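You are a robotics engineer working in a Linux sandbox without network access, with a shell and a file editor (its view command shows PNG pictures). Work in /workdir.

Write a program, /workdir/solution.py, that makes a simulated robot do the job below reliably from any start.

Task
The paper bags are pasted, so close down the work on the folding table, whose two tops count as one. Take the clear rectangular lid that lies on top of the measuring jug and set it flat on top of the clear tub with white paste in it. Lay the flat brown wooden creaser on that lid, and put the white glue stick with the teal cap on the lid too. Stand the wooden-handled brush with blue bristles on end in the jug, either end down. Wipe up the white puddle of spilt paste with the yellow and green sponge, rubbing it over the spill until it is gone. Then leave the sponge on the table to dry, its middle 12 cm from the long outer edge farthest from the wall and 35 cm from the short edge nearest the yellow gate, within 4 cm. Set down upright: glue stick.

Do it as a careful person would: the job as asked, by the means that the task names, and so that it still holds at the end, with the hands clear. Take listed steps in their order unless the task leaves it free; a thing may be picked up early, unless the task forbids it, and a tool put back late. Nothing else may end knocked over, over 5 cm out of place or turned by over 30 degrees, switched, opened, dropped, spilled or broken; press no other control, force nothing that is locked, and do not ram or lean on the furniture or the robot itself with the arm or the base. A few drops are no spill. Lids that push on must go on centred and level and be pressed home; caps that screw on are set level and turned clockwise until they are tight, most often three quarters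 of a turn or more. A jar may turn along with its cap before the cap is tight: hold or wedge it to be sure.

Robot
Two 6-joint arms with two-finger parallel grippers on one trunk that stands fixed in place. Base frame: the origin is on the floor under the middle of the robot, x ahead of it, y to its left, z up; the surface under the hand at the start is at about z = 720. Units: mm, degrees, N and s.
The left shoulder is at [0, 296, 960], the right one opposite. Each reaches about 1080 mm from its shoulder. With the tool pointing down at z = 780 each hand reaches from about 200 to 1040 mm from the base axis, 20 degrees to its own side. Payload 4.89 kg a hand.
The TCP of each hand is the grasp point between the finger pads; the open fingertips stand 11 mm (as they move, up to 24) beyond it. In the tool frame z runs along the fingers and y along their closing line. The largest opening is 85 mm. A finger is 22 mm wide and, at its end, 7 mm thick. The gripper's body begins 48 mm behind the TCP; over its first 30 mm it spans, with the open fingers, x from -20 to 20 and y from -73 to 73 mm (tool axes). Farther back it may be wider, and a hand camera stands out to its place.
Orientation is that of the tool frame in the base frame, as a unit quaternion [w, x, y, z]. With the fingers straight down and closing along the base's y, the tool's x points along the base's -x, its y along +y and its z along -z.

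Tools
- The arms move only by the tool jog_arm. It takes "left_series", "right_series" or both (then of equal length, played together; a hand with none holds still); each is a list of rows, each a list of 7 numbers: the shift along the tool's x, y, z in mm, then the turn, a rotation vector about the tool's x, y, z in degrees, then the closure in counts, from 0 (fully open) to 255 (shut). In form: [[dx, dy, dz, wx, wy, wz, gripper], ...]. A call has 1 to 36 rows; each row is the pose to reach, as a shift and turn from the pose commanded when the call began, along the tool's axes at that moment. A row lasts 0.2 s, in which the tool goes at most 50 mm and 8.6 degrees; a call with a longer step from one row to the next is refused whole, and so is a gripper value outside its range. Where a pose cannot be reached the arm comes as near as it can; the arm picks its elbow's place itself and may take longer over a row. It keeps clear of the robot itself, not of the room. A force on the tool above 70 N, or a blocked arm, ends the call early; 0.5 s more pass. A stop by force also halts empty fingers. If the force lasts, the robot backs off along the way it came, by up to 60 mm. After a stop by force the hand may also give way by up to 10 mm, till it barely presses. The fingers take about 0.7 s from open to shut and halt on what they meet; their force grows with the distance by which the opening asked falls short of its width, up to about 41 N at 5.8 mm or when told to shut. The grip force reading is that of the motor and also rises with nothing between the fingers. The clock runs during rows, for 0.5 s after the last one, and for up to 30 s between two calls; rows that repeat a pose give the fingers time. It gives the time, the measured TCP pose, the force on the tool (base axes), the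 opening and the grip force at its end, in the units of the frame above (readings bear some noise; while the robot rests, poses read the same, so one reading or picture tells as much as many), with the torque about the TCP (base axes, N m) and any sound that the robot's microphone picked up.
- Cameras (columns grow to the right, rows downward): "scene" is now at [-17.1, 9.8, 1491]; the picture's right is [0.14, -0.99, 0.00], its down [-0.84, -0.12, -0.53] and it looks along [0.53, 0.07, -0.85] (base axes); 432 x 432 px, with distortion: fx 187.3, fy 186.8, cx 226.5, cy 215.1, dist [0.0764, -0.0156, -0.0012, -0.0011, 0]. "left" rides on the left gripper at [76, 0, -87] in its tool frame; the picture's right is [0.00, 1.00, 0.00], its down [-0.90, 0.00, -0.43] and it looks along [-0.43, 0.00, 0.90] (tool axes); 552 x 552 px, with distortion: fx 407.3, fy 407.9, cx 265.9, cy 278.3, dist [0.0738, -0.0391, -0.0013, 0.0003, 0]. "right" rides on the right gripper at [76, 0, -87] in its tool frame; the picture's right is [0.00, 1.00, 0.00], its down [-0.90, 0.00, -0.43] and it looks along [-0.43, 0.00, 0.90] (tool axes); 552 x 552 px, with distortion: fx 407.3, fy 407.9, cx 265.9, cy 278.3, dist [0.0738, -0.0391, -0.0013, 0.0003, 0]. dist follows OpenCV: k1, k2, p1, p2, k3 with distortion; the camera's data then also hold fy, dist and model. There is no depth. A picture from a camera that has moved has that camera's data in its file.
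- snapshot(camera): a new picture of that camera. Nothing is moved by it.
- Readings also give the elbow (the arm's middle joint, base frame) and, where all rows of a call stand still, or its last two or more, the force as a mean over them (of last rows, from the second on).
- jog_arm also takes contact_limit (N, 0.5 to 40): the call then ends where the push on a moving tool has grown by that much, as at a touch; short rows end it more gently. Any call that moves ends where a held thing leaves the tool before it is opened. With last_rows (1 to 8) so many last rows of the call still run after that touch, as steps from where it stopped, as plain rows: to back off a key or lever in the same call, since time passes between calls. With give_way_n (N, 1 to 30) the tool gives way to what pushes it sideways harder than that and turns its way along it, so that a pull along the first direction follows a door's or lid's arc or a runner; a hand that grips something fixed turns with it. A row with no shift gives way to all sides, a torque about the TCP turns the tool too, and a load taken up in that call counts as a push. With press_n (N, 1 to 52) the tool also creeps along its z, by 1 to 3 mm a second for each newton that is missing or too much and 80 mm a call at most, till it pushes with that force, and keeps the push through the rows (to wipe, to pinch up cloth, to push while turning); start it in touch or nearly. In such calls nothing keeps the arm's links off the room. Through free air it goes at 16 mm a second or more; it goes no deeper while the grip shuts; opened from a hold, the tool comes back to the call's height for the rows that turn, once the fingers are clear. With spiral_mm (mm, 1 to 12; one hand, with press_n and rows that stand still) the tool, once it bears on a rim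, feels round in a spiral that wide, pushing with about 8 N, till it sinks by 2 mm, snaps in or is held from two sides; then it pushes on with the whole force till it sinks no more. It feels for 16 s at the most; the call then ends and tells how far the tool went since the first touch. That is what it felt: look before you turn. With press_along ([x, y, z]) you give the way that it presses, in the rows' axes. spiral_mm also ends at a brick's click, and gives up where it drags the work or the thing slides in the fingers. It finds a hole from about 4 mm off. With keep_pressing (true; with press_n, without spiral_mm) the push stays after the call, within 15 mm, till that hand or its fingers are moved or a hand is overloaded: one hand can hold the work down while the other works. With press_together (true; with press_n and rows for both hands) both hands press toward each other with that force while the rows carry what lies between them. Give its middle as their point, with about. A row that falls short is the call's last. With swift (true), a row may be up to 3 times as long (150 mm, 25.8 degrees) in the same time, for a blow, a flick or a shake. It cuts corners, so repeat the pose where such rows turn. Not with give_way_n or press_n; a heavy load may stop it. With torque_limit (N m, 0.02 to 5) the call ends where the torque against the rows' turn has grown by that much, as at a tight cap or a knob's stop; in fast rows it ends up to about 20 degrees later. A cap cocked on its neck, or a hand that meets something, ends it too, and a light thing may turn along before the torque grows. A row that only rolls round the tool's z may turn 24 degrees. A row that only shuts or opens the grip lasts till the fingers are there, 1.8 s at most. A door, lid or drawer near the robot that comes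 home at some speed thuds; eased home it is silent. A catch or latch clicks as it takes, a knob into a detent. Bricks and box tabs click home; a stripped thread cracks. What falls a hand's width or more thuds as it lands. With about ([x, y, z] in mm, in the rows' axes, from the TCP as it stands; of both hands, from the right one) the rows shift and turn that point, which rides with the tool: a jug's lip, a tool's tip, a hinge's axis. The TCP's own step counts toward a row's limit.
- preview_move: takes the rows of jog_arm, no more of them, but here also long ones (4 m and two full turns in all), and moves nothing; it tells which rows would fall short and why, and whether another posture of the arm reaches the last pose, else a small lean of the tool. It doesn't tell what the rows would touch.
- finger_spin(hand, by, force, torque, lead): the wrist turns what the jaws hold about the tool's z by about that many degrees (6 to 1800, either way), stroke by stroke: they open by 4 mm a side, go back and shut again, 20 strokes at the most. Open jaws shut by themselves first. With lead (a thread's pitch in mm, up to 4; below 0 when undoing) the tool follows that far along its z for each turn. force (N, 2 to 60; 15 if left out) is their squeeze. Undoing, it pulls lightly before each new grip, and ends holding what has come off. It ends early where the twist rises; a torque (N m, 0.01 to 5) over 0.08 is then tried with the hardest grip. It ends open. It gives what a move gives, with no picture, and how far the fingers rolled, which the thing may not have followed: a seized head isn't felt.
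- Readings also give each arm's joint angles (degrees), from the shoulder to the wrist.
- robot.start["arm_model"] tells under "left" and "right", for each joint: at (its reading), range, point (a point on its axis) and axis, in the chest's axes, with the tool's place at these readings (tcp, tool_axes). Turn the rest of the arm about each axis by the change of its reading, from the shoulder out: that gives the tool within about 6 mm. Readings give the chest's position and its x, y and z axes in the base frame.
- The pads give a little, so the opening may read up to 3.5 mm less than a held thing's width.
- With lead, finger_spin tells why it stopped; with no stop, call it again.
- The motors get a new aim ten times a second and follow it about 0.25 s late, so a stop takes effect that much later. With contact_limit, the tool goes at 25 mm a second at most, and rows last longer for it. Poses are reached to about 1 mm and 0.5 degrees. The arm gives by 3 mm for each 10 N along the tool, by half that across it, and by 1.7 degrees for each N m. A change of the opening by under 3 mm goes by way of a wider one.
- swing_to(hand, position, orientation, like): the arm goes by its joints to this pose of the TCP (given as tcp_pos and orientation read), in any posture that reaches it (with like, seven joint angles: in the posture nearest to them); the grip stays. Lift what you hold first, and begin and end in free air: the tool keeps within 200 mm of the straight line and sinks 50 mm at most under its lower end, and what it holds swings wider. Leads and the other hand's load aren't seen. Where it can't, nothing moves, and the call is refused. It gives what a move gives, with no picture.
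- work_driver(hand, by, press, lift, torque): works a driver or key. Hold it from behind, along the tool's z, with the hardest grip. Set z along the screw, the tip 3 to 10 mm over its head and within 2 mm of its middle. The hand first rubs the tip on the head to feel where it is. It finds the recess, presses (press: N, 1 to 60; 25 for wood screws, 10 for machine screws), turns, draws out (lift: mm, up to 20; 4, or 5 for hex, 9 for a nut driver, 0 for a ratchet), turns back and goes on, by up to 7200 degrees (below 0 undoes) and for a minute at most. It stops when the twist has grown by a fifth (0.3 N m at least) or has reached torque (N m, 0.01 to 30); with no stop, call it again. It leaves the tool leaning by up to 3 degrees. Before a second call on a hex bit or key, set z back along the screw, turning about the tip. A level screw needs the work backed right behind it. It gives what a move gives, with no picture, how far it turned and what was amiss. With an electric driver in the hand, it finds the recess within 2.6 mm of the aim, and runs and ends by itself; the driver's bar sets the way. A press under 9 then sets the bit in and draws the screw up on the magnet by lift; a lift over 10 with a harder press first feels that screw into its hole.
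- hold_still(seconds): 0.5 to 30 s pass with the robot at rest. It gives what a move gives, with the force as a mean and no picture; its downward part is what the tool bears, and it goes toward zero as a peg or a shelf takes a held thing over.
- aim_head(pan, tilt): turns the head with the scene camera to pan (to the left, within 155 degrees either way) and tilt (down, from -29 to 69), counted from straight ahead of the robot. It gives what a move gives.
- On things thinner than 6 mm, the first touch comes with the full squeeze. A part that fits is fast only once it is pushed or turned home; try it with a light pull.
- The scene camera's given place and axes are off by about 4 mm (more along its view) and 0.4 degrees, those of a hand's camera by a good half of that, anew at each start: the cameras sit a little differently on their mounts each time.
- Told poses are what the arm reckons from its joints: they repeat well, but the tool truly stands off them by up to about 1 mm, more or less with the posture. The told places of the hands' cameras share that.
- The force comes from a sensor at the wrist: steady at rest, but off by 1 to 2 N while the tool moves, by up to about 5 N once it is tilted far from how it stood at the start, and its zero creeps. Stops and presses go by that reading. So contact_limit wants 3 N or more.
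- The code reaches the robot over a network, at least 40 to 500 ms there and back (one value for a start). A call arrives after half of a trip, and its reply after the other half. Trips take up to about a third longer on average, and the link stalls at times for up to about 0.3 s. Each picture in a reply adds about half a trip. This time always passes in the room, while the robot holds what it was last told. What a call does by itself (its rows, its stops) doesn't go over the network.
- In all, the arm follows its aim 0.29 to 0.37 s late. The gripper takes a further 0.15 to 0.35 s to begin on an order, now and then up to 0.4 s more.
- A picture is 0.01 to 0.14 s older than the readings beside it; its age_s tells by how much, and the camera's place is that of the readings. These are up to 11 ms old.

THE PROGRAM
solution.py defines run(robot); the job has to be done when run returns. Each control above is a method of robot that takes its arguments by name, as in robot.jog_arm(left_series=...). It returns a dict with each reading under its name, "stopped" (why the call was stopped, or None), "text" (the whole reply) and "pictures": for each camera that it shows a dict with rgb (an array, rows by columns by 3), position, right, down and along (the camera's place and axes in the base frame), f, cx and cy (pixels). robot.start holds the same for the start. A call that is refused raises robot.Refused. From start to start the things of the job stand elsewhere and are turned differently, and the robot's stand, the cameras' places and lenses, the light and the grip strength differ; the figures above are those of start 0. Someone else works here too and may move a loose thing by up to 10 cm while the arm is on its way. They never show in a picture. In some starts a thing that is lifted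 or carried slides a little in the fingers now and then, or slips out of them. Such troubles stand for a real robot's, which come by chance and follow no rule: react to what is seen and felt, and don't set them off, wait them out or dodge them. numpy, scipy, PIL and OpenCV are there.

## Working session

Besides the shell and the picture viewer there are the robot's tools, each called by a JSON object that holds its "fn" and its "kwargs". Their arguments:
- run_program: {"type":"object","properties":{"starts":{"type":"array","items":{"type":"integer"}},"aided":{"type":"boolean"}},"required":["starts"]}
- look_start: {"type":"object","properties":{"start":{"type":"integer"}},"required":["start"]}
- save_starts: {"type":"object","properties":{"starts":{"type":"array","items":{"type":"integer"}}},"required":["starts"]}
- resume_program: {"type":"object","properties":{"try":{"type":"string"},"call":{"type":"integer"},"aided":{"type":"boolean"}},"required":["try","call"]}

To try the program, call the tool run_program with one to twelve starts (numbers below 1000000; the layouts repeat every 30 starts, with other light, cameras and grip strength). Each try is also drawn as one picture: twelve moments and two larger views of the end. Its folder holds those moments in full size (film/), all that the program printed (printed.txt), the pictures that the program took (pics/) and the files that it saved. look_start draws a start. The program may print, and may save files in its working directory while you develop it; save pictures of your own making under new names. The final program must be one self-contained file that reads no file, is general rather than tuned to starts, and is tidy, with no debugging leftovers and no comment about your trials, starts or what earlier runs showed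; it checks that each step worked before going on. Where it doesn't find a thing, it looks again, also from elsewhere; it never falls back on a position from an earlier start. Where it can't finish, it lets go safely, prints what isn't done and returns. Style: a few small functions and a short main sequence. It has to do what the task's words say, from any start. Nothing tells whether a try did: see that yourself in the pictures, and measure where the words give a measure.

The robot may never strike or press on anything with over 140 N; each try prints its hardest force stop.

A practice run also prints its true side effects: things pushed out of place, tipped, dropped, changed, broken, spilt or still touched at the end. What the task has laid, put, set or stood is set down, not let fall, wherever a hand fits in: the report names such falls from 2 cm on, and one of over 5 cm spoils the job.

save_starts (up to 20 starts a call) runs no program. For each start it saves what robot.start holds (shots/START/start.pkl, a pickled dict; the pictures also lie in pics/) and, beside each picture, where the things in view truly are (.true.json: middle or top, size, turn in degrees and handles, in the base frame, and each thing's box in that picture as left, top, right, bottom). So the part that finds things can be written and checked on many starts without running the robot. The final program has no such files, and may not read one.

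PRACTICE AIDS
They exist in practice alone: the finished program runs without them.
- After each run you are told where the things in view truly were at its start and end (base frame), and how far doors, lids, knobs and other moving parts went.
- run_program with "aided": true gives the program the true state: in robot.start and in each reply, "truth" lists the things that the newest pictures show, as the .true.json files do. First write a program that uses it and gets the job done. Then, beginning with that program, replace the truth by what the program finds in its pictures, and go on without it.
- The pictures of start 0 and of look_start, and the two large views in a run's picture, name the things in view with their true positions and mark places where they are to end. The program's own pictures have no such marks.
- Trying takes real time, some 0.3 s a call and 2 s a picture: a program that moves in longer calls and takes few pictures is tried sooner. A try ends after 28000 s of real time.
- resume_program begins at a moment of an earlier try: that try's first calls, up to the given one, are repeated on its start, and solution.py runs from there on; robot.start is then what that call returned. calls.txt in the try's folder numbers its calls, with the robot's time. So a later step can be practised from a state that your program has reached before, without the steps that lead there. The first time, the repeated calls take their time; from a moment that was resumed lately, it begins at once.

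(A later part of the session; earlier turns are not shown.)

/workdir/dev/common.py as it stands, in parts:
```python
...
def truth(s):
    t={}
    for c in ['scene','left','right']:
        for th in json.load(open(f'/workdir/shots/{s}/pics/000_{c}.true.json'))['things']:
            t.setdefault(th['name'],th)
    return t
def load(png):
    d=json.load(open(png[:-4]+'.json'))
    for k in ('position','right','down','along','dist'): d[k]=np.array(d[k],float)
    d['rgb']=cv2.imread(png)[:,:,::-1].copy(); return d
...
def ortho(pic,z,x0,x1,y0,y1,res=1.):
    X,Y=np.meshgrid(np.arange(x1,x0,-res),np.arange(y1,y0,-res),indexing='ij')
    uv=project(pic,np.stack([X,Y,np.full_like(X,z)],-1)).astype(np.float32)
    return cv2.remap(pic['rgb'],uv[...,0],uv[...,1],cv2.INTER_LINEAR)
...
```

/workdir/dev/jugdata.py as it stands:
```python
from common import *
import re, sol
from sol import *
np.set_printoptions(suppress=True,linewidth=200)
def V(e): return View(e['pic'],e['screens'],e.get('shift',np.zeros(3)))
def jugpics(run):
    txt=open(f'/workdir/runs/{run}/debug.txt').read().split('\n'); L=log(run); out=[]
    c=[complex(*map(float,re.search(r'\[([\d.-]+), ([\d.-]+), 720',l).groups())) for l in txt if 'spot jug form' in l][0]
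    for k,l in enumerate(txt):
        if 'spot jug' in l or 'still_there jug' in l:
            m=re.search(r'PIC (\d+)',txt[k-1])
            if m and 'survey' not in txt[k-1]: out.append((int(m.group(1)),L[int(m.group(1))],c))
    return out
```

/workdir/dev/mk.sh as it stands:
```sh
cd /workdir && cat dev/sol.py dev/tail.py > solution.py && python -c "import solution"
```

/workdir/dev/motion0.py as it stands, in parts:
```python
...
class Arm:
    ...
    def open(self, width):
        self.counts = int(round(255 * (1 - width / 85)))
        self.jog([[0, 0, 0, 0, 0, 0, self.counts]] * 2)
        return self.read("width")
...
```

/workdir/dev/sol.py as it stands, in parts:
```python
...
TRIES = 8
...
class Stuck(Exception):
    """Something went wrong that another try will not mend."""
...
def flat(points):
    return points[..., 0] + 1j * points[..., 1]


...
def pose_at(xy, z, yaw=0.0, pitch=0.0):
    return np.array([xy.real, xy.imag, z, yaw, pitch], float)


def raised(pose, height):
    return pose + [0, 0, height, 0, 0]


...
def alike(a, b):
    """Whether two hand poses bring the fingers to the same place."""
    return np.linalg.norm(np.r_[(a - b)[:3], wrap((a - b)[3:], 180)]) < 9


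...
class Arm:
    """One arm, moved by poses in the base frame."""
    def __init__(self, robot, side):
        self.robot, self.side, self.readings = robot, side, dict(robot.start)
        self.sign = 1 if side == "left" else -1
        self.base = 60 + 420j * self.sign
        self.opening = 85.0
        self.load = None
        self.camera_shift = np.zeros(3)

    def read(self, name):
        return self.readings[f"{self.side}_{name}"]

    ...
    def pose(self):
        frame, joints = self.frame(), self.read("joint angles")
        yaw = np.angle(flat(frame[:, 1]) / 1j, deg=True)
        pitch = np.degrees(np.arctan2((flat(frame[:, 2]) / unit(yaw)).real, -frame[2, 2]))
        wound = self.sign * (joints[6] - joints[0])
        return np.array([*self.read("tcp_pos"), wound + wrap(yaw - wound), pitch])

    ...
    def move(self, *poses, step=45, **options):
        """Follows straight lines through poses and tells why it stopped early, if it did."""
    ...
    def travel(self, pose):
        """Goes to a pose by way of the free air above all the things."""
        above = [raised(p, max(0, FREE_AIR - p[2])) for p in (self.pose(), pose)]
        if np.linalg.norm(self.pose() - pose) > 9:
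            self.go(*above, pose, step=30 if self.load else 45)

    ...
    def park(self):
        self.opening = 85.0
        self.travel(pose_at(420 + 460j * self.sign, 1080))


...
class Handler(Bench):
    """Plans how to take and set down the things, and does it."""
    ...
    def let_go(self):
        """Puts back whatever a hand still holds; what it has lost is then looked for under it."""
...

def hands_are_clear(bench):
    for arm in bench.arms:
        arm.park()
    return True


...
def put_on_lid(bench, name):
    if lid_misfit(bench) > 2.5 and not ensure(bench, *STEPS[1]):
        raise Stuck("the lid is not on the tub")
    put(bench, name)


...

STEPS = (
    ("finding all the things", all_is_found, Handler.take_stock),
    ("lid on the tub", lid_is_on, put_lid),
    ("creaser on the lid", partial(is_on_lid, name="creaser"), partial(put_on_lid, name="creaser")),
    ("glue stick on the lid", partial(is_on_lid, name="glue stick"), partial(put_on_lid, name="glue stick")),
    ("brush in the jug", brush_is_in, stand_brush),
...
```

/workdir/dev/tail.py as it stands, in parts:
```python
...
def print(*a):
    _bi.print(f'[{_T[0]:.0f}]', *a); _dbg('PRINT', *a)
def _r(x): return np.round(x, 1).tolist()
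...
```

```bash
cd /workdir; for s in 15 29 7 12; do echo == $s; grep -A4 FORCED runs/023_start$s/debug.txt | grep -E "FORCED|spot" | cut -c1-120; done; grep -E "plan_grip brush|left the tool|w 1[0-9]\.|w 3[0-9]\.|PRINT|spot brush" runs/023_start29/debug.txt | cut -c1-200
```

```text
== 15
[81] FORCED second look ('tub', 'lid')
[86] spot tub form0 score 2.10 [749.1, 93.2, 720.0, 104.2, 0.0]
[132] FORCED second look ('lid', 'creaser')
[135] spot lid form0 score 1.73 [749.7, 92.5, 773.0, 104.5, 0.0]
[171] FORCED second look ('lid', 'glue stick')
[174] spot lid form0 score 1.63 [750.1, 92.4, 773.0, 104.2, 0.0]
[222] FORCED second look ('jug', 'brush')
[224] spot jug form0 score 2.67 [646.2, -183.7, 720.0, 2.2, 0.0]
== 29
[78] FORCED second look ('tub', 'lid')
[81] spot tub form0 score 2.08 [655.9, 65.3, 720.0, 66.7, 0.0]
[123] FORCED second look ('lid', 'creaser')
[126] spot lid form0 score 1.74 [660.9, 60.3, 773.0, 66.6, 0.0]
[162] FORCED second look ('lid', 'glue stick')
[164] spot lid form0 score 1.83 [662.8, 62.2, 773.0, 66.5, 0.0]
[264] FORCED second look ('jug', 'brush')
[267] spot jug form0 score 2.20 [614.2, -259.4, 720.0, 0.9, 0.0]
== 7
[80] FORCED second look ('tub', 'lid')
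[85] spot tub form0 score 1.98 [756.6, 135.1, 720.0, 115.6, 0.0]
[127] FORCED second look ('lid', 'creaser')
[130] spot lid form0 score 2.05 [756.4, 132.2, 773.0, 115.3, 0.0]
[165] FORCED second look ('lid', 'glue stick')
[168] spot lid form0 score 1.41 [757.6, 136.9, 773.0, 115.3, 0.0]
[214] FORCED second look ('jug', 'brush')
[216] spot jug form0 score 2.24 [663.1, -85.0, 720.0, 2.2, 0.0]
== 12
[82] FORCED second look ('tub', 'lid')
[86] spot tub form0 score 1.89 [752.6, 47.1, 720.0, 121.5, 0.0]
[130] FORCED second look ('lid', 'creaser')
[133] spot lid form0 score 1.78 [751.9, 46.7, 773.0, 121.4, 0.0]
[169] FORCED second look ('lid', 'glue stick')
[172] spot lid form0 score 1.78 [751.9, 46.0, 773.0, 121.1, 0.0]
[246] FORCED second look ('jug', 'brush')
[249] spot jug form0 score 2.75 [640.1, -216.7, 720.0, 1.4, 0.0]
[21] spot brush form0 score 8.28 [444.9, -127.7, 720.0, 284.0, 0.0]
[190] spot brush form0 score 6.06 [442.9, -127.7, 720.0, 284.0, 0.0]
[190] plan_grip brush right cost 1234 [428.0, -67.8, 745.0, 104.0, -45.0] gaps [ 95.  88. 104. 127.  inf  37.  inf  88.] w35
[204]     #87 r 2 rows  -> [428.1, -67.9, 744.9, 103.7, -45.2] F [2.1, 0.1, -0.1] w 35.9 34.6  
[206]     #88 r 26 rows  -> [464.9, -95.4, 789.4, 89.4, -44.8] F [1.2, -0.4, 0.5] w 0.0 28.1 stopped in row 9 (right hand): the held thing left the tool; the commanded pose is now the measured one 
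[206] PRINT Trying again: the brush slipped out of the fingers
[216] spot brush form0 score 6.21 [443.3, -126.7, 720.0, 282.0, 0.0]
[216] plan_grip brush right cost 1236 [430.4, -66.3, 745.0, 102.0, -45.0] gaps [ 90.  83. 101. 123.  inf  36.  inf  86.] w35
[230]     #99 r 2 rows  -> [430.5, -66.1, 744.9, 102.0, -44.9] F [1.7, 0.2, 0.2] w 35.9 34.6  
[233]     #100 r 26 rows  -> [481.3, -101.8, 789.4, 84.3, -44.8] F [1.5, -0.4, 0.2] w 0.0 28.1 stopped in row 10 (right hand): the held thing left the tool; the commanded pose is now the measured one 
[233] PRINT Trying again: the brush slipped out of the fingers
[243] spot brush form0 score 4.72 [446.5, -121.6, 720.0, 284.0, 0.0]
[245] spot brush form0 score 4.26 [446.1, -121.5, 720.0, 282.0, 0.0]
[245] plan_grip brush right cost 1240 [433.3, -61.0, 745.0, 102.0, -45.0] gaps [ 86.  79. 104. 119. 176.  33.  inf  86.] w35
[258]     #113 r 2 rows  -> [433.7, -60.5, 744.8, 102.0, -44.8] F [1.5, 0.6, 1.1] w 35.9 34.9  
[264]     #114 r 26 rows  -> [671.7, -229.0, 920.5, 28.8, -44.6] F [0.0, 0.2, 0.1] w 35.9 34.8  
[267]     #116 r 9 rows  -> [705.7, -311.5, 1053.3, 28.4, -13.3] F [-0.5, 0.0, 0.0] w 35.9 34.7  
[273]     #118 r 25 rows  -> [671.4, -224.4, 919.9, 31.3, -45.0] F [0.0, 0.1, -0.1] w 35.9 34.5  
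[277]     #119 r 17 rows  -> [597.2, -269.0, 1054.7, 30.6, 45.0] F [0.0, -2.0, -0.3] w 35.9 34.7  
[285]     #120 r 18 rows {'contact_limit': 4} -> [597.9, -270.2, 891.9, 30.9, 45.0] F [-0.7, -1.5, 1.0] w 35.9 34.6 stopped in row 9 (right hand): the force on the tool changed by as much as was asked
[287]     #121 r 7 rows  -> [634.8, -248.0, 892.1, 31.1, 29.8] F [-0.8, -1.4, 3.3] w 35.9 34.4  
[295] spot brush NONE
[378] spot brush NONE
```

```bash
cd /workdir; python - <<'E'
p='dev/sol.py'; s=open(p).read()
def rep(old,new):
    global s
    assert s.count(old)==1, old
    s=s.replace(old,new)
rep('''        self.base = 60 + 420j * self.sign
''','''        self.base = 60 + 420j * self.sign
        self.rest = pose_at(420 + 460j * self.sign, 1080)
''')
rep('''        self.travel(pose_at(420 + 460j * self.sign, 1080))
''','''        self.travel(self.rest)
''')
rep('''def hands_are_clear(bench):
    for arm in bench.arms:
        arm.park()
    return True
''','''def hands_are_clear(bench):
    return all(alike(arm.pose(), arm.rest) for arm in bench.arms)
''')
rep("not ensure(bench, *STEPS[1]):","not ensure(bench, LID):")
a=s.index("STEPS = (")
s=s[:a]+'''def clear_hands(bench):
    for arm in bench.arms:
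        arm.park()


Step = namedtuple("Step", "title is_done do")
STOCK = Step("finding all the things", all_is_found, Handler.take_stock)
LID = Step("lid on the tub", lid_is_on, put_lid)
CREASER = Step("creaser on the lid", partial(is_on_lid, name="creaser"), partial(put_on_lid, name="creaser"))
GLUE = Step("glue stick on the lid", partial(is_on_lid, name="glue stick"), partial(put_on_lid, name="glue stick"))
BRUSH = Step("brush in the jug", brush_is_in, stand_brush)
SPILL = Step("spill wiped and sponge laid out", is_wiped_up, wipe_up)
HANDS = Step("hands clear", hands_are_clear, clear_hands)


def ensure(bench, step):
    """Tries a step until its check passes, and tells whether it did."""
    try:
        for tried in range(TRIES + 1):
            try:
                bench.let_go()
                if step.is_done(bench):
                    return True
                if tried < TRIES:
                    step.do(bench)
            except (Mishap, bench.robot.Refused) as mishap:
                print("Trying again:", mishap)
                bench.misses.append(bench.aim)
        raise Stuck("it did not work in several tries")
    except Stuck as reason:
        print(f"Not done: {step.title} ({reason})")
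        return False


def run(robot):
    """Does the steps in their order, then makes sure that what was put away earlier is still in place."""
    bench = Handler(robot)
    done = [step for step in (STOCK, LID, CREASER, GLUE, BRUSH, SPILL) if ensure(bench, step)]
    for step in (CREASER, GLUE, BRUSH):
        if step in done:
            ensure(bench, step)
    ensure(bench, HANDS)
'''
open(p,'w').write(s)
E
awk 'length>120{print FILENAME": "FNR}' dev/sol.py; python -m pyflakes dev/sol.py 2>&1 | head; cat dev/stains.py; ls runs/023_start7 runs/023_start7/pics | head -30; cat runs/023_start7/pics/$(ls runs/023_start7/pics | grep json | tail -1)
```

```text
python3.13: No module named pyflakes
from jugdata import *
import sys
rows=[]
for run in sys.argv[1:]:
    L=log(run); txt=open(f'../runs/{run}/debug.txt').read(); c=flat(np.array(truth(int(run.split("start")[1])%30)["folding table"]["top"]))-282+56j
    es=[e for e in L if 'find_stains' in e['tag']]
    sv=min([e for e in L[:6] if 'survey' in e['tag']],key=lambda e:abs(flat(np.array(e['pic']['position']))-c))
    ims=[]
    for e in [sv]+(es[:1]+es[-1:] if es else [sv,sv]):
        p=dict(e['pic']); 
        for k in ('position','right','down','along','dist'): p[k]=np.array(p[k],float)
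        im=ortho(p,720,c.real-140,c.real+140,c.imag-140,c.imag+140,1.25)[:,:,::-1].copy(); cv2.putText(im,run[4:]+' '+e['tag'][:5],(3,14),0,0.45,(0,255,255),1); ims.append(im)
    rows.append(np.vstack(ims))
n=6 if len(rows)>8 else len(rows)
while len(rows)%n: rows.append(np.zeros_like(rows[0]))
cv2.imwrite('a.png',np.vstack([np.hstack(rows[i:i+n]) for i in range(0,len(rows),n)]))
runs/023_start7:
calls.txt
debug.txt
film
film.png
log.pkl
pics
printed.txt
solution.py

runs/023_start7/pics:
000_left.json
000_left.png
000_right.json
000_right.png
000_scene.json
000_scene.png
003_right.json
003_right.png
006_right.json
006_right.png
008_right.json
008_right.png
011_right.json
011_right.png
015_left.json
015_left.png
017_left.json
017_left.png
021_right.json
{"position": [607.2, -105.7, 1279.6], "right": [-0.31, 0.9508, -0.0005], "down": [0.9018, 0.2942, 0.3165], "along": [0.301, 0.0977, -0.9486], "f": 407.3, "cx": 265.9, "cy": 278.3, "fy": 407.9, "dist": [0.0738, -0.0391, -0.0013, 0.0003, 0], "model": "radial", "age_s": 0.029}
```

```bash
cd /workdir; cp dev/sol.py dev/sol_v7.py; cp dev/sol.py solution.py; python -c "import solution"; cat > dev/stains2.py <<'E'
from common import *
from sol import flat
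import sys,glob,json
rows=[]
for run in sys.argv[1:]:
    c=flat(np.array(truth(int(run.split("start")[1])%30)["folding table"]["top"]))-282+56j
    ps=[]
    for f in sorted(glob.glob(f'../runs/{run}/pics/*.json')):
        if 'true' in f or '/000_' in f: continue
        p={k:(np.array(v,float) if isinstance(v,list) else v) for k,v in json.load(open(f)).items()}; p['file']=f[:-4]+'png'; ps.append(p)
    near=[p for p in ps[6:] if abs(flat(p['position'])-c)<45 and p['position'][2]<1120]
    sv=min(ps[:6],key=lambda p:abs(flat(p['position'])-c))
    ims=[]
    for p in [sv,near[-1] if near else sv]:
        p['rgb']=cv2.imread(p['file'])[:,:,::-1].copy()
        im=ortho(p,720,c.real-140,c.real+140,c.imag-140,c.imag+140,1.0)[:,:,::-1].copy(); cv2.putText(im,run[4:]+' '+p['file'].split('/')[-1][:3],(3,14),0,0.45,(0,255,255),1); ims.append(im)
    rows.append(np.vstack(ims))
n=6 if len(rows)>6 else len(rows)
while len(rows)%n: rows.append(np.zeros_like(rows[0]))
cv2.imwrite('a.png',np.vstack([np.hstack(rows[i:i+n]) for i in range(0,len(rows),n)]))
E
cd dev; python stains2.py 023_start7 023_start15 && echo ok
```

```text
ok
```

{"fn": "run_program", "kwargs": {"starts": [60,61,63,64,65,66,67,68,69,70,71,72]}}

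```text
start 60: the program ran to its end; ended at 303 s after 121 calls; force stops 0; side effects: none; picture: runs/024_start60/film.png
truly, at the start (base frame, mm): tub lid middle [593.0, -364.0, 868.0], turned 67.0 degrees; paste tub middle [646.0, 68.0, 747.0], turned -173.0 degrees; wooden creaser middle [626.0, 226.0, 724.0], turned 30.0 degrees; glue stick middle [854.0, 260.0, 768.0], turned 28.0 degrees; paste brush middle [557.0, -116.0, 726.0], turned -148.0 degrees; measuring jug middle [599.0, -351.0, 792.0], turned 67.0 degrees; sponge middle [385.0, -2.0, 736.0]; folding table top [761.0, 150.0, 720.0], turned -90.0 degrees
truly, at the end (base frame, mm): tub lid middle [646.0, 70.0, 777.0], turned -173.0 degrees; paste tub middle [646.0, 68.0, 747.0], turned -173.0 degrees; wooden creaser middle [620.0, 67.0, 781.0], turned -60.0 degrees; glue stick middle [701.0, 51.0, 825.0], turned 5.0 degrees; paste brush middle [624.0, -372.0, 823.0], turned -13.0 degrees; measuring jug middle [597.0, -350.0, 792.0], turned 67.0 degrees; sponge middle [457.0, -102.0, 736.0]; folding table top [761.0, 150.0, 720.0], turned -90.0 degrees

start 61: the program ran to its end; ended at 338 s after 121 calls; force stops 0; side effects: none; picture: runs/024_start61/film.png
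truly, at the start (base frame, mm): tub lid middle [549.0, -307.0, 868.0], turned -95.0 degrees; paste tub middle [740.0, 144.0, 747.0], turned 83.0 degrees; wooden creaser middle [677.0, 383.0, 724.0], turned 93.0 degrees; glue stick middle [876.0, 407.0, 768.0], turned -14.0 degrees; paste brush middle [528.0, -64.0, 726.0], turned -142.0 degrees; measuring jug middle [548.0, -322.0, 792.0], turned -95.0 degrees; sponge middle [507.0, 139.0, 736.0]; folding table top [811.0, 200.0, 720.0], turned -90.0 degrees
truly, at the end (base frame, mm): tub lid middle [740.0, 143.0, 777.0], turned -97.0 degrees; paste tub middle [740.0, 144.0, 747.0], turned 83.0 degrees; wooden creaser middle [740.0, 164.0, 781.0], turned 135.0 degrees; glue stick middle [712.0, 88.0, 825.0], turned -87.0 degrees; paste brush middle [589.0, -305.0, 825.0], turned -179.0 degrees; measuring jug middle [548.0, -322.0, 792.0], turned -95.0 degrees; sponge middle [503.0, -51.0, 736.0]; folding table top [811.0, 200.0, 720.0], turned -90.0 degrees

start 63: the program ran to its end; ended at 321 s after 125 calls; force stops 0; side effects: none; picture: runs/024_start63/film.png
truly, at the start (base frame, mm): tub lid middle [672.0, -358.0, 868.0], turned -59.0 degrees; paste tub middle [880.0, -36.0, 747.0], turned -2.0 degrees; wooden creaser middle [563.0, 361.0, 724.0], turned 56.0 degrees; glue stick middle [717.0, 148.0, 768.0], turned -35.0 degrees; paste brush middle [516.0, -77.0, 726.0], turned 14.0 degrees; measuring jug middle [680.0, -371.0, 792.0], turned -59.0 degrees; sponge middle [623.0, 84.0, 736.0]; folding table top [861.0, 150.0, 720.0], turned -90.0 degrees
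truly, at the end (base frame, mm): tub lid middle [878.0, -35.0, 777.0], turned -3.0 degrees; paste tub middle [880.0, -36.0, 747.0], turned -2.0 degrees; wooden creaser middle [850.0, -32.0, 781.0], turned -68.0 degrees; glue stick middle [933.0, -14.0, 825.0], turned -3.0 degrees; paste brush middle [710.0, -357.0, 824.0], turned -178.0 degrees; measuring jug middle [679.0, -371.0, 792.0], turned -59.0 degrees; sponge middle [558.0, -99.0, 736.0]; folding table top [861.0, 150.0, 720.0], turned -90.0 degrees

start 64: the program ran to its end; ended at 386 s after 136 calls; force stops 0; side effects: none; picture: runs/024_start64/film.png
truly, at the start (base frame, mm): tub lid middle [666.0, -245.0, 868.0], turned -101.0 degrees; paste tub middle [738.0, 96.0, 747.0], turned -106.0 degrees; wooden creaser middle [619.0, 519.0, 724.0], turned -177.0 degrees; glue stick middle [775.0, 404.0, 768.0], turned 103.0 degrees; paste brush middle [442.0, -189.0, 726.0], turned 82.0 degrees; measuring jug middle [663.0, -259.0, 792.0], turned -101.0 degrees; sponge middle [582.0, 120.0, 736.0]; folding table top [811.0, 200.0, 720.0], turned -90.0 degrees
truly, at the end (base frame, mm): tub lid middle [741.0, 97.0, 777.0], turned -106.0 degrees; paste tub middle [738.0, 96.0, 747.0], turned -106.0 degrees; wooden creaser middle [738.0, 67.0, 781.0], turned 127.0 degrees; glue stick middle [730.0, 156.0, 825.0], turned 146.0 degrees; paste brush middle [700.0, -241.0, 822.0], turned -177.0 degrees; measuring jug middle [663.0, -259.0, 792.0], turned -101.0 degrees; sponge middle [507.0, -54.0, 736.0]; folding table top [811.0, 200.0, 720.0], turned -90.0 degrees
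Trying again: the fingers missed the brush

start 65: the program ran to its end; ended at 293 s after 111 calls; force stops 0; side effects: none; picture: runs/024_start65/film.png
truly, at the start (base frame, mm): tub lid middle [624.0, -325.0, 868.0], turned -63.0 degrees; paste tub middle [680.0, -29.0, 747.0], turned -12.0 degrees; wooden creaser middle [624.0, 459.0, 724.0], turned -118.0 degrees; glue stick middle [765.0, 129.0, 768.0], turned 78.0 degrees; paste brush middle [502.0, -282.0, 726.0], turned 86.0 degrees; measuring jug middle [631.0, -338.0, 792.0], turned -63.0 degrees; sponge middle [674.0, 141.0, 736.0]; folding table top [811.0, 150.0, 720.0], turned -90.0 degrees
truly, at the end (base frame, mm): tub lid middle [646.0, -181.0, 723.0], turned -3.0 degrees; paste tub middle [680.0, -29.0, 747.0], turned -12.0 degrees; wooden creaser middle [624.0, 459.0, 724.0], turned -118.0 degrees; glue stick middle [765.0, 129.0, 768.0], turned 78.0 degrees; paste brush middle [659.0, -331.0, 823.0], turned 167.0 degrees; measuring jug middle [631.0, -338.0, 792.0], turned -63.0 degrees; sponge middle [507.0, -97.0, 736.0]; folding table top [811.0, 150.0, 720.0], turned -90.0 degrees
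Trying again: the lid slipped out of the fingers
Trying again: the fingers missed the lid
Not done: lid on the tub (no hand can take the lid to its place)
Not done: lid on the tub (no hand can take the lid to its place)
Not done: creaser on the lid (the lid is not on the tub)
Not done: lid on the tub (no hand can take the lid to its place)
Not done: glue stick on the lid (the lid is not on the tub)

start 66: the program ran to its end; ended at 326 s after 120 calls; force stops 0; side effects: none; picture: runs/024_start66/film.png
truly, at the start (base frame, mm): tub lid middle [673.0, -374.0, 868.0], turned 150.0 degrees; paste tub middle [706.0, -125.0, 747.0], turned 101.0 degrees; wooden creaser middle [620.0, 100.0, 724.0], turned -88.0 degrees; glue stick middle [771.0, 328.0, 768.0], turned -31.0 degrees; paste brush middle [521.0, -106.0, 726.0], turned 47.0 degrees; measuring jug middle [660.0, -367.0, 792.0], turned 150.0 degrees; sponge middle [490.0, 99.0, 736.0]; folding table top [861.0, 150.0, 720.0], turned -90.0 degrees
truly, at the end (base frame, mm): tub lid middle [702.0, -127.0, 777.0], turned 101.0 degrees; paste tub middle [706.0, -125.0, 747.0], turned 101.0 degrees; wooden creaser middle [701.0, -156.0, 781.0], turned -27.0 degrees; glue stick middle [667.0, -79.0, 825.0], turned -50.0 degrees; paste brush middle [710.0, -381.0, 823.0], turned 168.0 degrees; measuring jug middle [660.0, -367.0, 792.0], turned 150.0 degrees; sponge middle [550.0, -99.0, 736.0]; folding table top [861.0, 150.0, 720.0], turned -90.0 degrees

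start 67: the program ran to its end; ended at 448 s after 154 calls; force stops 0; side effects: none; picture: runs/024_start67/film.png
truly, at the start (base frame, mm): tub lid middle [663.0, -87.0, 868.0], turned -79.0 degrees; paste tub middle [757.0, 134.0, 747.0], turned -64.0 degrees; wooden creaser middle [736.0, 316.0, 724.0], turned -59.0 degrees; glue stick middle [832.0, 308.0, 768.0], turned -177.0 degrees; paste brush middle [500.0, -67.0, 726.0], turned -73.0 degrees; measuring jug middle [666.0, -101.0, 792.0], turned -79.0 degrees; sponge middle [592.0, 136.0, 736.0]; folding table top [811.0, 200.0, 720.0], turned -90.0 degrees
truly, at the end (base frame, mm): tub lid middle [758.0, 131.0, 777.0], turned 116.0 degrees; paste tub middle [757.0, 134.0, 747.0], turned -64.0 degrees; wooden creaser middle [742.0, 154.0, 781.0], turned -40.0 degrees; glue stick middle [759.0, 70.0, 825.0], turned 149.0 degrees; paste brush middle [696.0, -76.0, 823.0], turned -163.0 degrees; measuring jug middle [665.0, -101.0, 792.0], turned -79.0 degrees; sponge middle [507.0, -52.0, 736.0]; folding table top [811.0, 200.0, 720.0], turned -90.0 degrees
Trying again: the lid slipped out of the fingers
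Trying again: the brush slipped out of the fingers

start 68: the program ran to its end; ended at 339 s after 141 calls; force stops 0; side effects: none; picture: runs/024_start68/film.png
truly, at the start (base frame, mm): tub lid middle [708.0, -108.0, 868.0], turned -77.0 degrees; paste tub middle [778.0, 146.0, 747.0], turned 144.0 degrees; wooden creaser middle [719.0, 357.0, 724.0], turned 176.0 degrees; glue stick middle [862.0, 342.0, 768.0], turned -27.0 degrees; paste brush middle [529.0, -140.0, 726.0], turned -51.0 degrees; measuring jug middle [711.0, -122.0, 792.0], turned -77.0 degrees; sponge middle [559.0, 65.0, 736.0]; folding table top [861.0, 200.0, 720.0], turned -90.0 degrees
truly, at the end (base frame, mm): tub lid middle [777.0, 144.0, 777.0], turned 144.0 degrees; paste tub middle [778.0, 146.0, 747.0], turned 144.0 degrees; wooden creaser middle [757.0, 157.0, 781.0], turned 137.0 degrees; glue stick middle [836.0, 131.0, 825.0], turned -32.0 degrees; paste brush middle [747.0, -98.0, 825.0], turned -167.0 degrees; measuring jug middle [712.0, -122.0, 792.0], turned -77.0 degrees; sponge middle [558.0, -50.0, 736.0]; folding table top [861.0, 200.0, 720.0], turned -90.0 degrees
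Trying again: the lid slipped out of the fingers

start 69: the program ran to its end; ended at 327 s after 120 calls; force stops 0; side effects: none; picture: runs/024_start69/film.png
truly, at the start (base frame, mm): tub lid middle [610.0, -305.0, 868.0], turned 102.0 degrees; paste tub middle [623.0, -9.0, 747.0], turned 46.0 degrees; wooden creaser middle [610.0, 227.0, 724.0], turned -124.0 degrees; glue stick middle [805.0, 292.0, 768.0], turned 79.0 degrees; paste brush middle [443.0, -344.0, 726.0], turned 78.0 degrees; measuring jug middle [607.0, -291.0, 792.0], turned 102.0 degrees; sponge middle [451.0, -150.0, 736.0]; folding table top [761.0, 100.0, 720.0], turned -90.0 degrees
truly, at the end (base frame, mm): tub lid middle [623.0, -7.0, 777.0], turned 46.0 degrees; paste tub middle [623.0, -9.0, 747.0], turned 46.0 degrees; wooden creaser middle [640.0, 15.0, 781.0], turned -81.0 degrees; glue stick middle [566.0, -30.0, 825.0], turned -25.0 degrees; paste brush middle [645.0, -306.0, 823.0], turned -180.0 degrees; measuring jug middle [607.0, -291.0, 792.0], turned 102.0 degrees; sponge middle [461.0, -151.0, 736.0]; folding table top [761.0, 100.0, 720.0], turned -90.0 degrees

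start 70: the program ran to its end; ended at 308 s after 123 calls; force stops 0; side effects: none; picture: runs/024_start70/film.png
truly, at the start (base frame, mm): tub lid middle [583.0, -321.0, 868.0], turned -75.0 degrees; paste tub middle [688.0, 37.0, 747.0], turned 57.0 degrees; wooden creaser middle [588.0, 380.0, 724.0], turned 163.0 degrees; glue stick middle [767.0, 296.0, 768.0], turned -60.0 degrees; paste brush middle [388.0, -330.0, 726.0], turned -61.0 degrees; measuring jug middle [587.0, -335.0, 792.0], turned -75.0 degrees; sponge middle [450.0, -24.0, 736.0]; folding table top [761.0, 100.0, 720.0], turned -90.0 degrees
truly, at the end (base frame, mm): tub lid middle [688.0, 39.0, 777.0], turned -123.0 degrees; paste tub middle [688.0, 37.0, 747.0], turned 57.0 degrees; wooden creaser middle [704.0, 60.0, 781.0], turned 143.0 degrees; glue stick middle [639.0, 6.0, 825.0], turned -6.0 degrees; paste brush middle [618.0, -318.0, 823.0], turned 179.0 degrees; measuring jug middle [587.0, -335.0, 792.0], turned -75.0 degrees; sponge middle [456.0, -144.0, 736.0]; folding table top [761.0, 100.0, 720.0], turned -90.0 degrees

start 71: the program ran to its end; ended at 298 s after 120 calls; force stops 0; side effects: none; picture: runs/024_start71/film.png
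truly, at the start (base frame, mm): tub lid middle [581.0, -322.0, 868.0], turned -122.0 degrees; paste tub middle [721.0, 52.0, 747.0], turned -89.0 degrees; wooden creaser middle [580.0, 259.0, 724.0], turned -131.0 degrees; glue stick middle [684.0, 211.0, 768.0], turned -155.0 degrees; paste brush middle [542.0, -37.0, 726.0], turned 43.0 degrees; measuring jug middle [573.0, -335.0, 792.0], turned -122.0 degrees; sponge middle [367.0, -23.0, 736.0]; folding table top [761.0, 100.0, 720.0], turned -90.0 degrees
truly, at the end (base frame, mm): tub lid middle [723.0, 53.0, 777.0], turned -89.0 degrees; paste tub middle [721.0, 52.0, 747.0], turned -89.0 degrees; wooden creaser middle [726.0, 31.0, 781.0], turned -63.0 degrees; glue stick middle [698.0, 108.0, 825.0], turned -94.0 degrees; paste brush middle [615.0, -331.0, 823.0], turned 166.0 degrees; measuring jug middle [573.0, -334.0, 792.0], turned -122.0 degrees; sponge middle [451.0, -151.0, 736.0]; folding table top [761.0, 100.0, 720.0], turned -90.0 degrees

start 72: the program ran to its end; ended at 390 s after 135 calls; force stops 0; side effects: none; picture: runs/024_start72/film.png
truly, at the start (base frame, mm): tub lid middle [641.0, -220.0, 868.0], turned -92.0 degrees; paste tub middle [753.0, 47.0, 747.0], turned 122.0 degrees; wooden creaser middle [658.0, 258.0, 724.0], turned -18.0 degrees; glue stick middle [812.0, 231.0, 768.0], turned -68.0 degrees; paste brush middle [503.0, -307.0, 726.0], turned 76.0 degrees; measuring jug middle [640.0, -235.0, 792.0], turned -92.0 degrees; sponge middle [435.0, 115.0, 736.0]; folding table top [811.0, 200.0, 720.0], turned -90.0 degrees
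truly, at the end (base frame, mm): tub lid middle [754.0, 48.0, 777.0], turned -58.0 degrees; paste tub middle [753.0, 47.0, 747.0], turned 122.0 degrees; wooden creaser middle [736.0, 69.0, 781.0], turned -36.0 degrees; glue stick middle [804.0, 14.0, 825.0], turned -96.0 degrees; paste brush middle [675.0, -211.0, 823.0], turned -167.0 degrees; measuring jug middle [640.0, -235.0, 792.0], turned -92.0 degrees; sponge middle [504.0, -47.0, 736.0]; folding table top [811.0, 200.0, 720.0], turned -90.0 degrees
Trying again: the brush slipped out of the fingers
```

```bash
cd /workdir; ls runs/024_start65/pics/*.png | sed 's#.*/##' | tr '\n' ' '; cat > dev/pp.py <<'E'
import sys,cv2,glob,numpy as np
cols,size=int(sys.argv[1]),int(sys.argv[2]); ims=[]
for a in sys.argv[3:]:
    run,idx=a.split(':')
    for i in idx.split(','):
        f=sorted(glob.glob(f'/workdir/runs/{run}/pics/{int(i):03d}_*.png'))[0]
        im=cv2.resize(cv2.imread(f),(size,size),interpolation=cv2.INTER_AREA); cv2.putText(im,f"{run[4:]} {i}",(4,16),0,0.5,(0,255,255),1); ims.append(im)
while len(ims)%cols: ims.append(np.zeros_like(ims[0]))
cv2.imwrite('/workdir/dev/a.png',np.vstack([np.hstack(ims[i:i+cols]) for i in range(0,len(ims),cols)]))
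E
sed -n 26,62p runs/024_start65/calls.txt | tr '\n' ';'
```

```text
000_left.png 000_right.png 000_scene.png 004_right.png 006_right.png 009_right.png 011_right.png 015_left.png 018_left.png 022_right.png 025_right.png 029_right.png 032_right.png 034_right.png 037_right.png 048_right.png 050_right.png 051_right.png 054_right.png 063_right.png 065_right.png 068_right.png 070_right.png 073_right.png 074_right.png 076_right.png 079_right.png 080_right.png 082_right.png 085_right.png 087_right.png 090_right.png 096_right.png 104_right.png 107_right.png 110_left.png 112_left.png 115_left.png 131_left.png 133_left.png 137_right.png 139_right.png 26 72.7 s snapshot;27 77.6 s jog_arm;28 77.9 s snapshot;29 82.3 s jog_arm;30 83.7 s jog_arm;31 85.7 s jog_arm;32 91.3 s jog_arm;33 93.2 s jog_arm;34 94.8 s jog_arm;35 97.7 s jog_arm;36 98.1 s snapshot;37 100.8 s jog_arm;38 101.2 s snapshot;39 103.0 s snapshot;40 108.1 s jog_arm;41 108.5 s snapshot;42 113.2 s jog_arm;43 115.0 s jog_arm;44 116.9 s jog_arm;45 118.7 s jog_arm;46 122.0 s jog_arm;47 122.4 s snapshot;48 125.1 s jog_arm;49 125.4 s snapshot;50 129.2 s jog_arm;51 129.6 s snapshot;52 134.2 s jog_arm;53 134.5 s snapshot;54 138.2 s jog_arm;55 138.6 s snapshot;56 139.8 s snapshot;57 143.2 s jog_arm;58 143.5 s snapshot;59 147.2 s jog_arm;60 147.5 s snapshot;61 148.8 s snapshot;62 152.1 s jog_arm;
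```

```bash
cd /workdir/dev; python pp.py 3 520 024_start65:37,48,50,54,63,65; ls ../runs/024_start65/film
```

```text
00_0s.png
01_19s.png
02_45s.png
03_68s.png
04_91s.png
05_108s.png
06_122s.png
07_147s.png
08_181s.png
09_221s.png
10_252s.png
11_293s.png
```

View /workdir/dev/a.png

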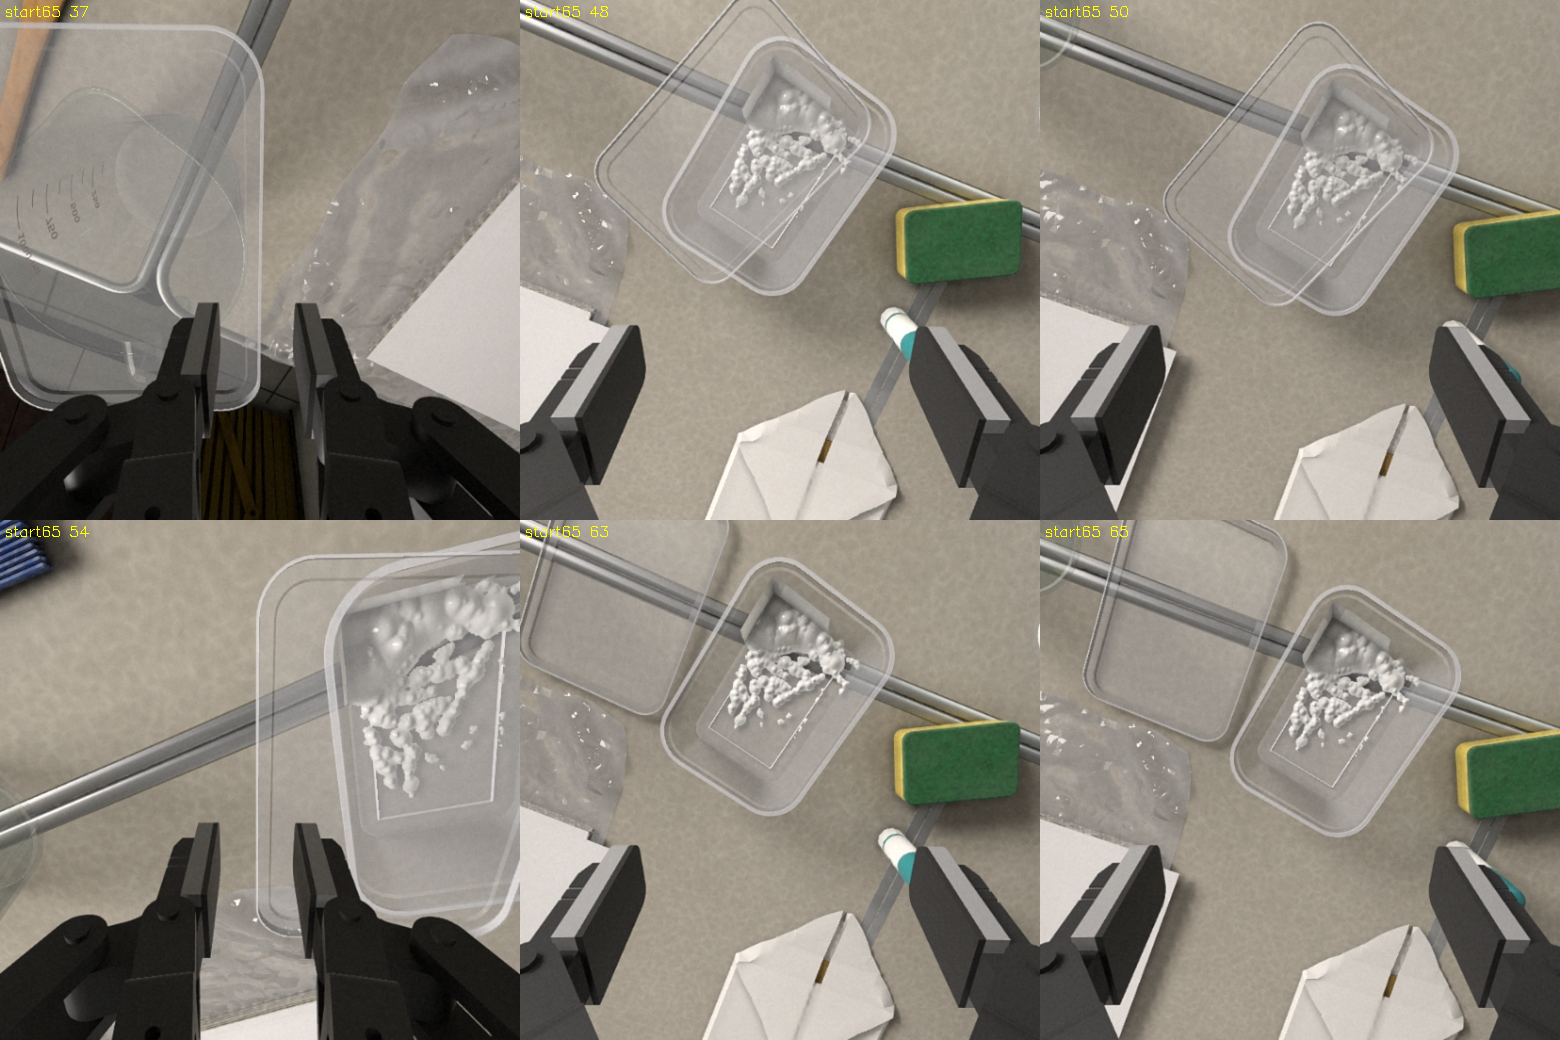

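```bash
cd /workdir; sed -n 24,36p runs/024_start60/calls.txt | tr '\n' ';'; cat > dev/exp3.py <<'E'

def run(robot):
    arm = Arm(robot, 'right'); arm.opening = 0
    z = arm.pose(); print('start', _r(z), arm.read('width'))
    arm.move(raised(z, 4), raised(z, 15), raised(z, 70), step=28); top = arm.pose()
    for name, d in [('up-down 14', [0, 0, 14, 0, 0]), ('up-down 40', [0, 0, 40, 0, 0]), ('x 40', [40, 0, 0, 0, 0]), ('y 40', [0, 40, 0, 0, 0]), ('yaw', [0, 0, 0, 7.4, 0]), ('all', [25, 25, 25, 7.4, 0])]:
        d = np.array(d)
        st = arm.move(*[top + d * k for k in (1, 0, -1, 0) * 6], step=45)
        print(name, arm.read('width'), st)
        if arm.read('width') < 1: break
E
cat dev/sol.py dev/tail.py dev/exp3.py > solution.py
```

```text
24 64.9 s snapshot;25 68.9 s jog_arm;26 68.9 s snapshot;27 75.0 s jog_arm;28 75.0 s snapshot;29 79.2 s jog_arm;30 80.3 s jog_arm;31 82.0 s jog_arm;32 87.7 s jog_arm;33 87.8 s snapshot;34 91.3 s jog_arm;35 92.8 s jog_arm;36 94.2 s jog_arm;
```

{"fn": "resume_program", "kwargs": {"try": "024_start60", "call": 31}}

```text
start 60: the program ran to its end; ended at 118 s after 7 calls; force stops 0; side effects: tub lid is still touched; sponge was laid on the spill, not wiped over it; picture: runs/025_start60/film.png
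truly, at the start (base frame, mm): tub lid middle [593.0, -364.0, 868.0], turned 67.0 degrees; paste tub middle [646.0, 68.0, 747.0], turned -173.0 degrees; wooden creaser middle [626.0, 226.0, 724.0], turned 30.0 degrees; glue stick middle [854.0, 260.0, 768.0], turned 28.0 degrees; paste brush middle [557.0, -116.0, 726.0], turned -148.0 degrees; measuring jug middle [599.0, -351.0, 792.0], turned 67.0 degrees; sponge middle [385.0, -2.0, 736.0]; folding table top [761.0, 150.0, 720.0], turned -90.0 degrees
truly, at the end (base frame, mm): tub lid middle [593.0, -364.0, 937.0], turned 67.0 degrees; paste tub middle [646.0, 68.0, 747.0], turned -173.0 degrees; wooden creaser middle [626.0, 226.0, 724.0], turned 30.0 degrees; glue stick middle [854.0, 260.0, 768.0], turned 28.0 degrees; paste brush middle [557.0, -116.0, 726.0], turned -148.0 degrees; measuring jug middle [598.0, -350.0, 792.0], turned 67.0 degrees; sponge middle [385.0, -2.0, 736.0]; folding table top [761.0, 150.0, 720.0], turned -90.0 degrees
[0] start [533.7, -338.6, 892.4, -113.2, -0.1] 2.5
[90] up-down 14 2.5 None
[95] up-down 40 2.5 None
[101] x 40 2.5 None
[107] y 40 2.5 None
[112] yaw 2.5 None
[118] all 2.5 None
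```

```bash
cd /workdir; for s in 67 68; do ls runs/024_start$s/pics/*.png | sed 's#.*/##; s#.png##' | tr '\n' ' '; echo; sed -n 27,40p runs/024_start$s/calls.txt | tr '\n' ';'; echo; done; grep -B3 -A14 "slipped" runs/016_start40/debug.txt | cut -c1-150 | grep -E "w 0.0|w 2.4|spot lid|PIC"; grep -B3 -A14 "lid slipped" runs/020_start10/debug.txt | cut -c1-150 | grep -E "w 0.0|w 2.4|spot lid|PIC"
```

```text
000_left 000_right 000_scene 004_right 006_right 009_right 011_right 015_left 018_left 022_right 025_right 029_right 032_right 034_right 037_right 049_left 052_left 054_left 059_left 062_left 064_left 067_left 075_left 081_left 082_left 085_left 087_left 094_left 100_left 101_left 103_left 106_left 111_left 116_left 120_right 122_right 125_right 134_right 136_right 139_right 144_right 153_right 155_right 159_left 161_left 163_left 178_left 181_left 183_left 184_left 187_right 189_right 
27 86.2 s jog_arm;28 86.7 s snapshot;29 91.4 s jog_arm;30 92.9 s jog_arm;31 94.7 s jog_arm;32 100.6 s jog_arm;33 102.7 s jog_arm;34 104.7 s jog_arm;35 109.5 s jog_arm;36 113.6 s jog_arm;37 114.2 s snapshot;38 117.0 s jog_arm;39 117.4 s snapshot;40 123.0 s jog_arm;
000_left 000_right 000_scene 003_right 006_right 008_right 011_right 015_left 017_left 021_right 024_right 028_right 031_right 033_right 036_right 048_left 051_left 054_left 058_left 061_left 063_left 065_left 072_left 078_left 079_left 081_left 084_left 090_left 096_left 097_left 099_left 101_left 106_left 112_left 116_right 118_right 120_right 126_right 135_right 137_right 140_left 143_left 145_left 161_left 163_left 165_left 166_left 170_right 172_right 
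27 71.5 s jog_arm;28 71.5 s snapshot;29 75.5 s jog_arm;30 76.6 s jog_arm;31 78.3 s jog_arm;32 85.7 s jog_arm;33 87.2 s jog_arm;34 88.4 s jog_arm;35 92.7 s jog_arm;36 96.4 s jog_arm;37 96.5 s snapshot;38 98.8 s jog_arm;39 98.9 s snapshot;40 104.0 s jog_arm;
[88]   PIC 12 #33 put/lower/approach
[92]     #34 r 15 rows {'contact_limit': 4} -> [742.5, 1.2, 803.9, 57.0, 0.2] F [0.2, 0.1, 2.4] w 0.0 25.8 stopped in row 7 (right hand): the force on
[99]   PIC 13 #38 find/close_up/look
[99] spot lid form0 score 1.42 [699.2, 28.5, 773.0, 56.7, 0.0]
[102]   PIC 14 #40 find/close_up/look
[102] spot lid form0 score 1.42 [699.5, 28.3, 773.0, 56.8, 0.0]
[112]   PIC 15 #43 find/close_up/look
[112] spot lid form0 score 1.30 [701.9, 26.1, 773.0, 56.7, 0.0]
[86]   PIC 12 #37 find/close_up/look
[86] spot lid NONE
[89]   PIC 13 #39 find/close_up/look
[89] spot lid form0 score 1.84 [633.8, -145.8, 720.0, 118.2, 0.0]
[93]   PIC 14 #41 find/close_up/look
[93] spot lid form0 score 1.93 [633.8, -145.4, 720.0, 118.3, 0.0]
[100]     #42 r 21 rows  -> [632.9, -144.2, 775.4, -90.0, -0.0] F [-0.4, 0.0, 0.3] w 0.0 26.9  
[130]     #54 r 28 rows  -> [664.2, -72.7, 920.7, -24.2, -0.3] F [-0.5, 0.6, -0.5] w 0.0 35.2 stopped in row 15 (right hand): the held thing left the 
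[136]   PIC 17 #58 find/close_up/look
[136] spot lid NONE
[139]   PIC 18 #60 find/close_up/look
[139] spot lid form0 score 1.88 [611.8, -173.9, 720.0, 154.0, 0.0]
[142]   PIC 19 #62 find/close_up/look
[142] spot lid form0 score 2.00 [611.8, -172.9, 720.0, 154.1, 0.0]
[142]   PIC 20 #63 find/close_up/look
```

```bash
cd /workdir/dev; python pp.py 3 480 024_start67:49,52,67 024_start68:48,51,65; grep -E "PRINT|INJ|plan_grip lid|feel_down" ../runs/020_start10/debug.txt | head -16 | cut -c1-140
```

```text
[0] PRINT fault {'lid': 0.3, 'glue stick': 0.4}
[40] plan_grip lid right cost 993 [643.2, -304.6, 892.6, 105.6, 0.0] gaps [198.  10.  inf  inf 176.  inf   7.] w2
[62] plan_grip lid right cost 995 [645.6, -303.7, 892.6, 105.7, 0.0] gaps [198.  10.  inf  inf 176.  inf   7.] w2
[73] feel_down -0.3
[78] INJECTED DROP lid [675.1, -211.4, 912.6, 91.3, 0.5]
[80] PRINT Trying again: the lid slipped out of the fingers
[89] plan_grip lid right cost 709 [691.0, -115.1, 747.6, -61.8, 0.0] gaps [ 29.  75.  inf  inf  inf 106.  50.] w2
[104] feel_down -3.5
[113] plan_grip lid right cost 708 [676.4, -137.3, 747.6, -60.9, 0.0] gaps [40. 55. inf inf inf 91. 31.] w2
[123] feel_down 0.0
[130] PRINT Trying again: the lid slipped out of the fingers
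[142] plan_grip lid right cost 1094 [640.2, -114.5, 747.6, 154.1, 0.0] gaps [ 23.  78.  inf  inf  inf 115.  41.] w2
[142] plan_grip lid right cost 1094 [640.1, -114.4, 747.6, 154.1, 0.0] gaps [ 23.  78.  inf  inf  inf 115.  41.] w2
[156] feel_down 0.1
[170] feel_down 0.3
[193] feel_down -0.5
```

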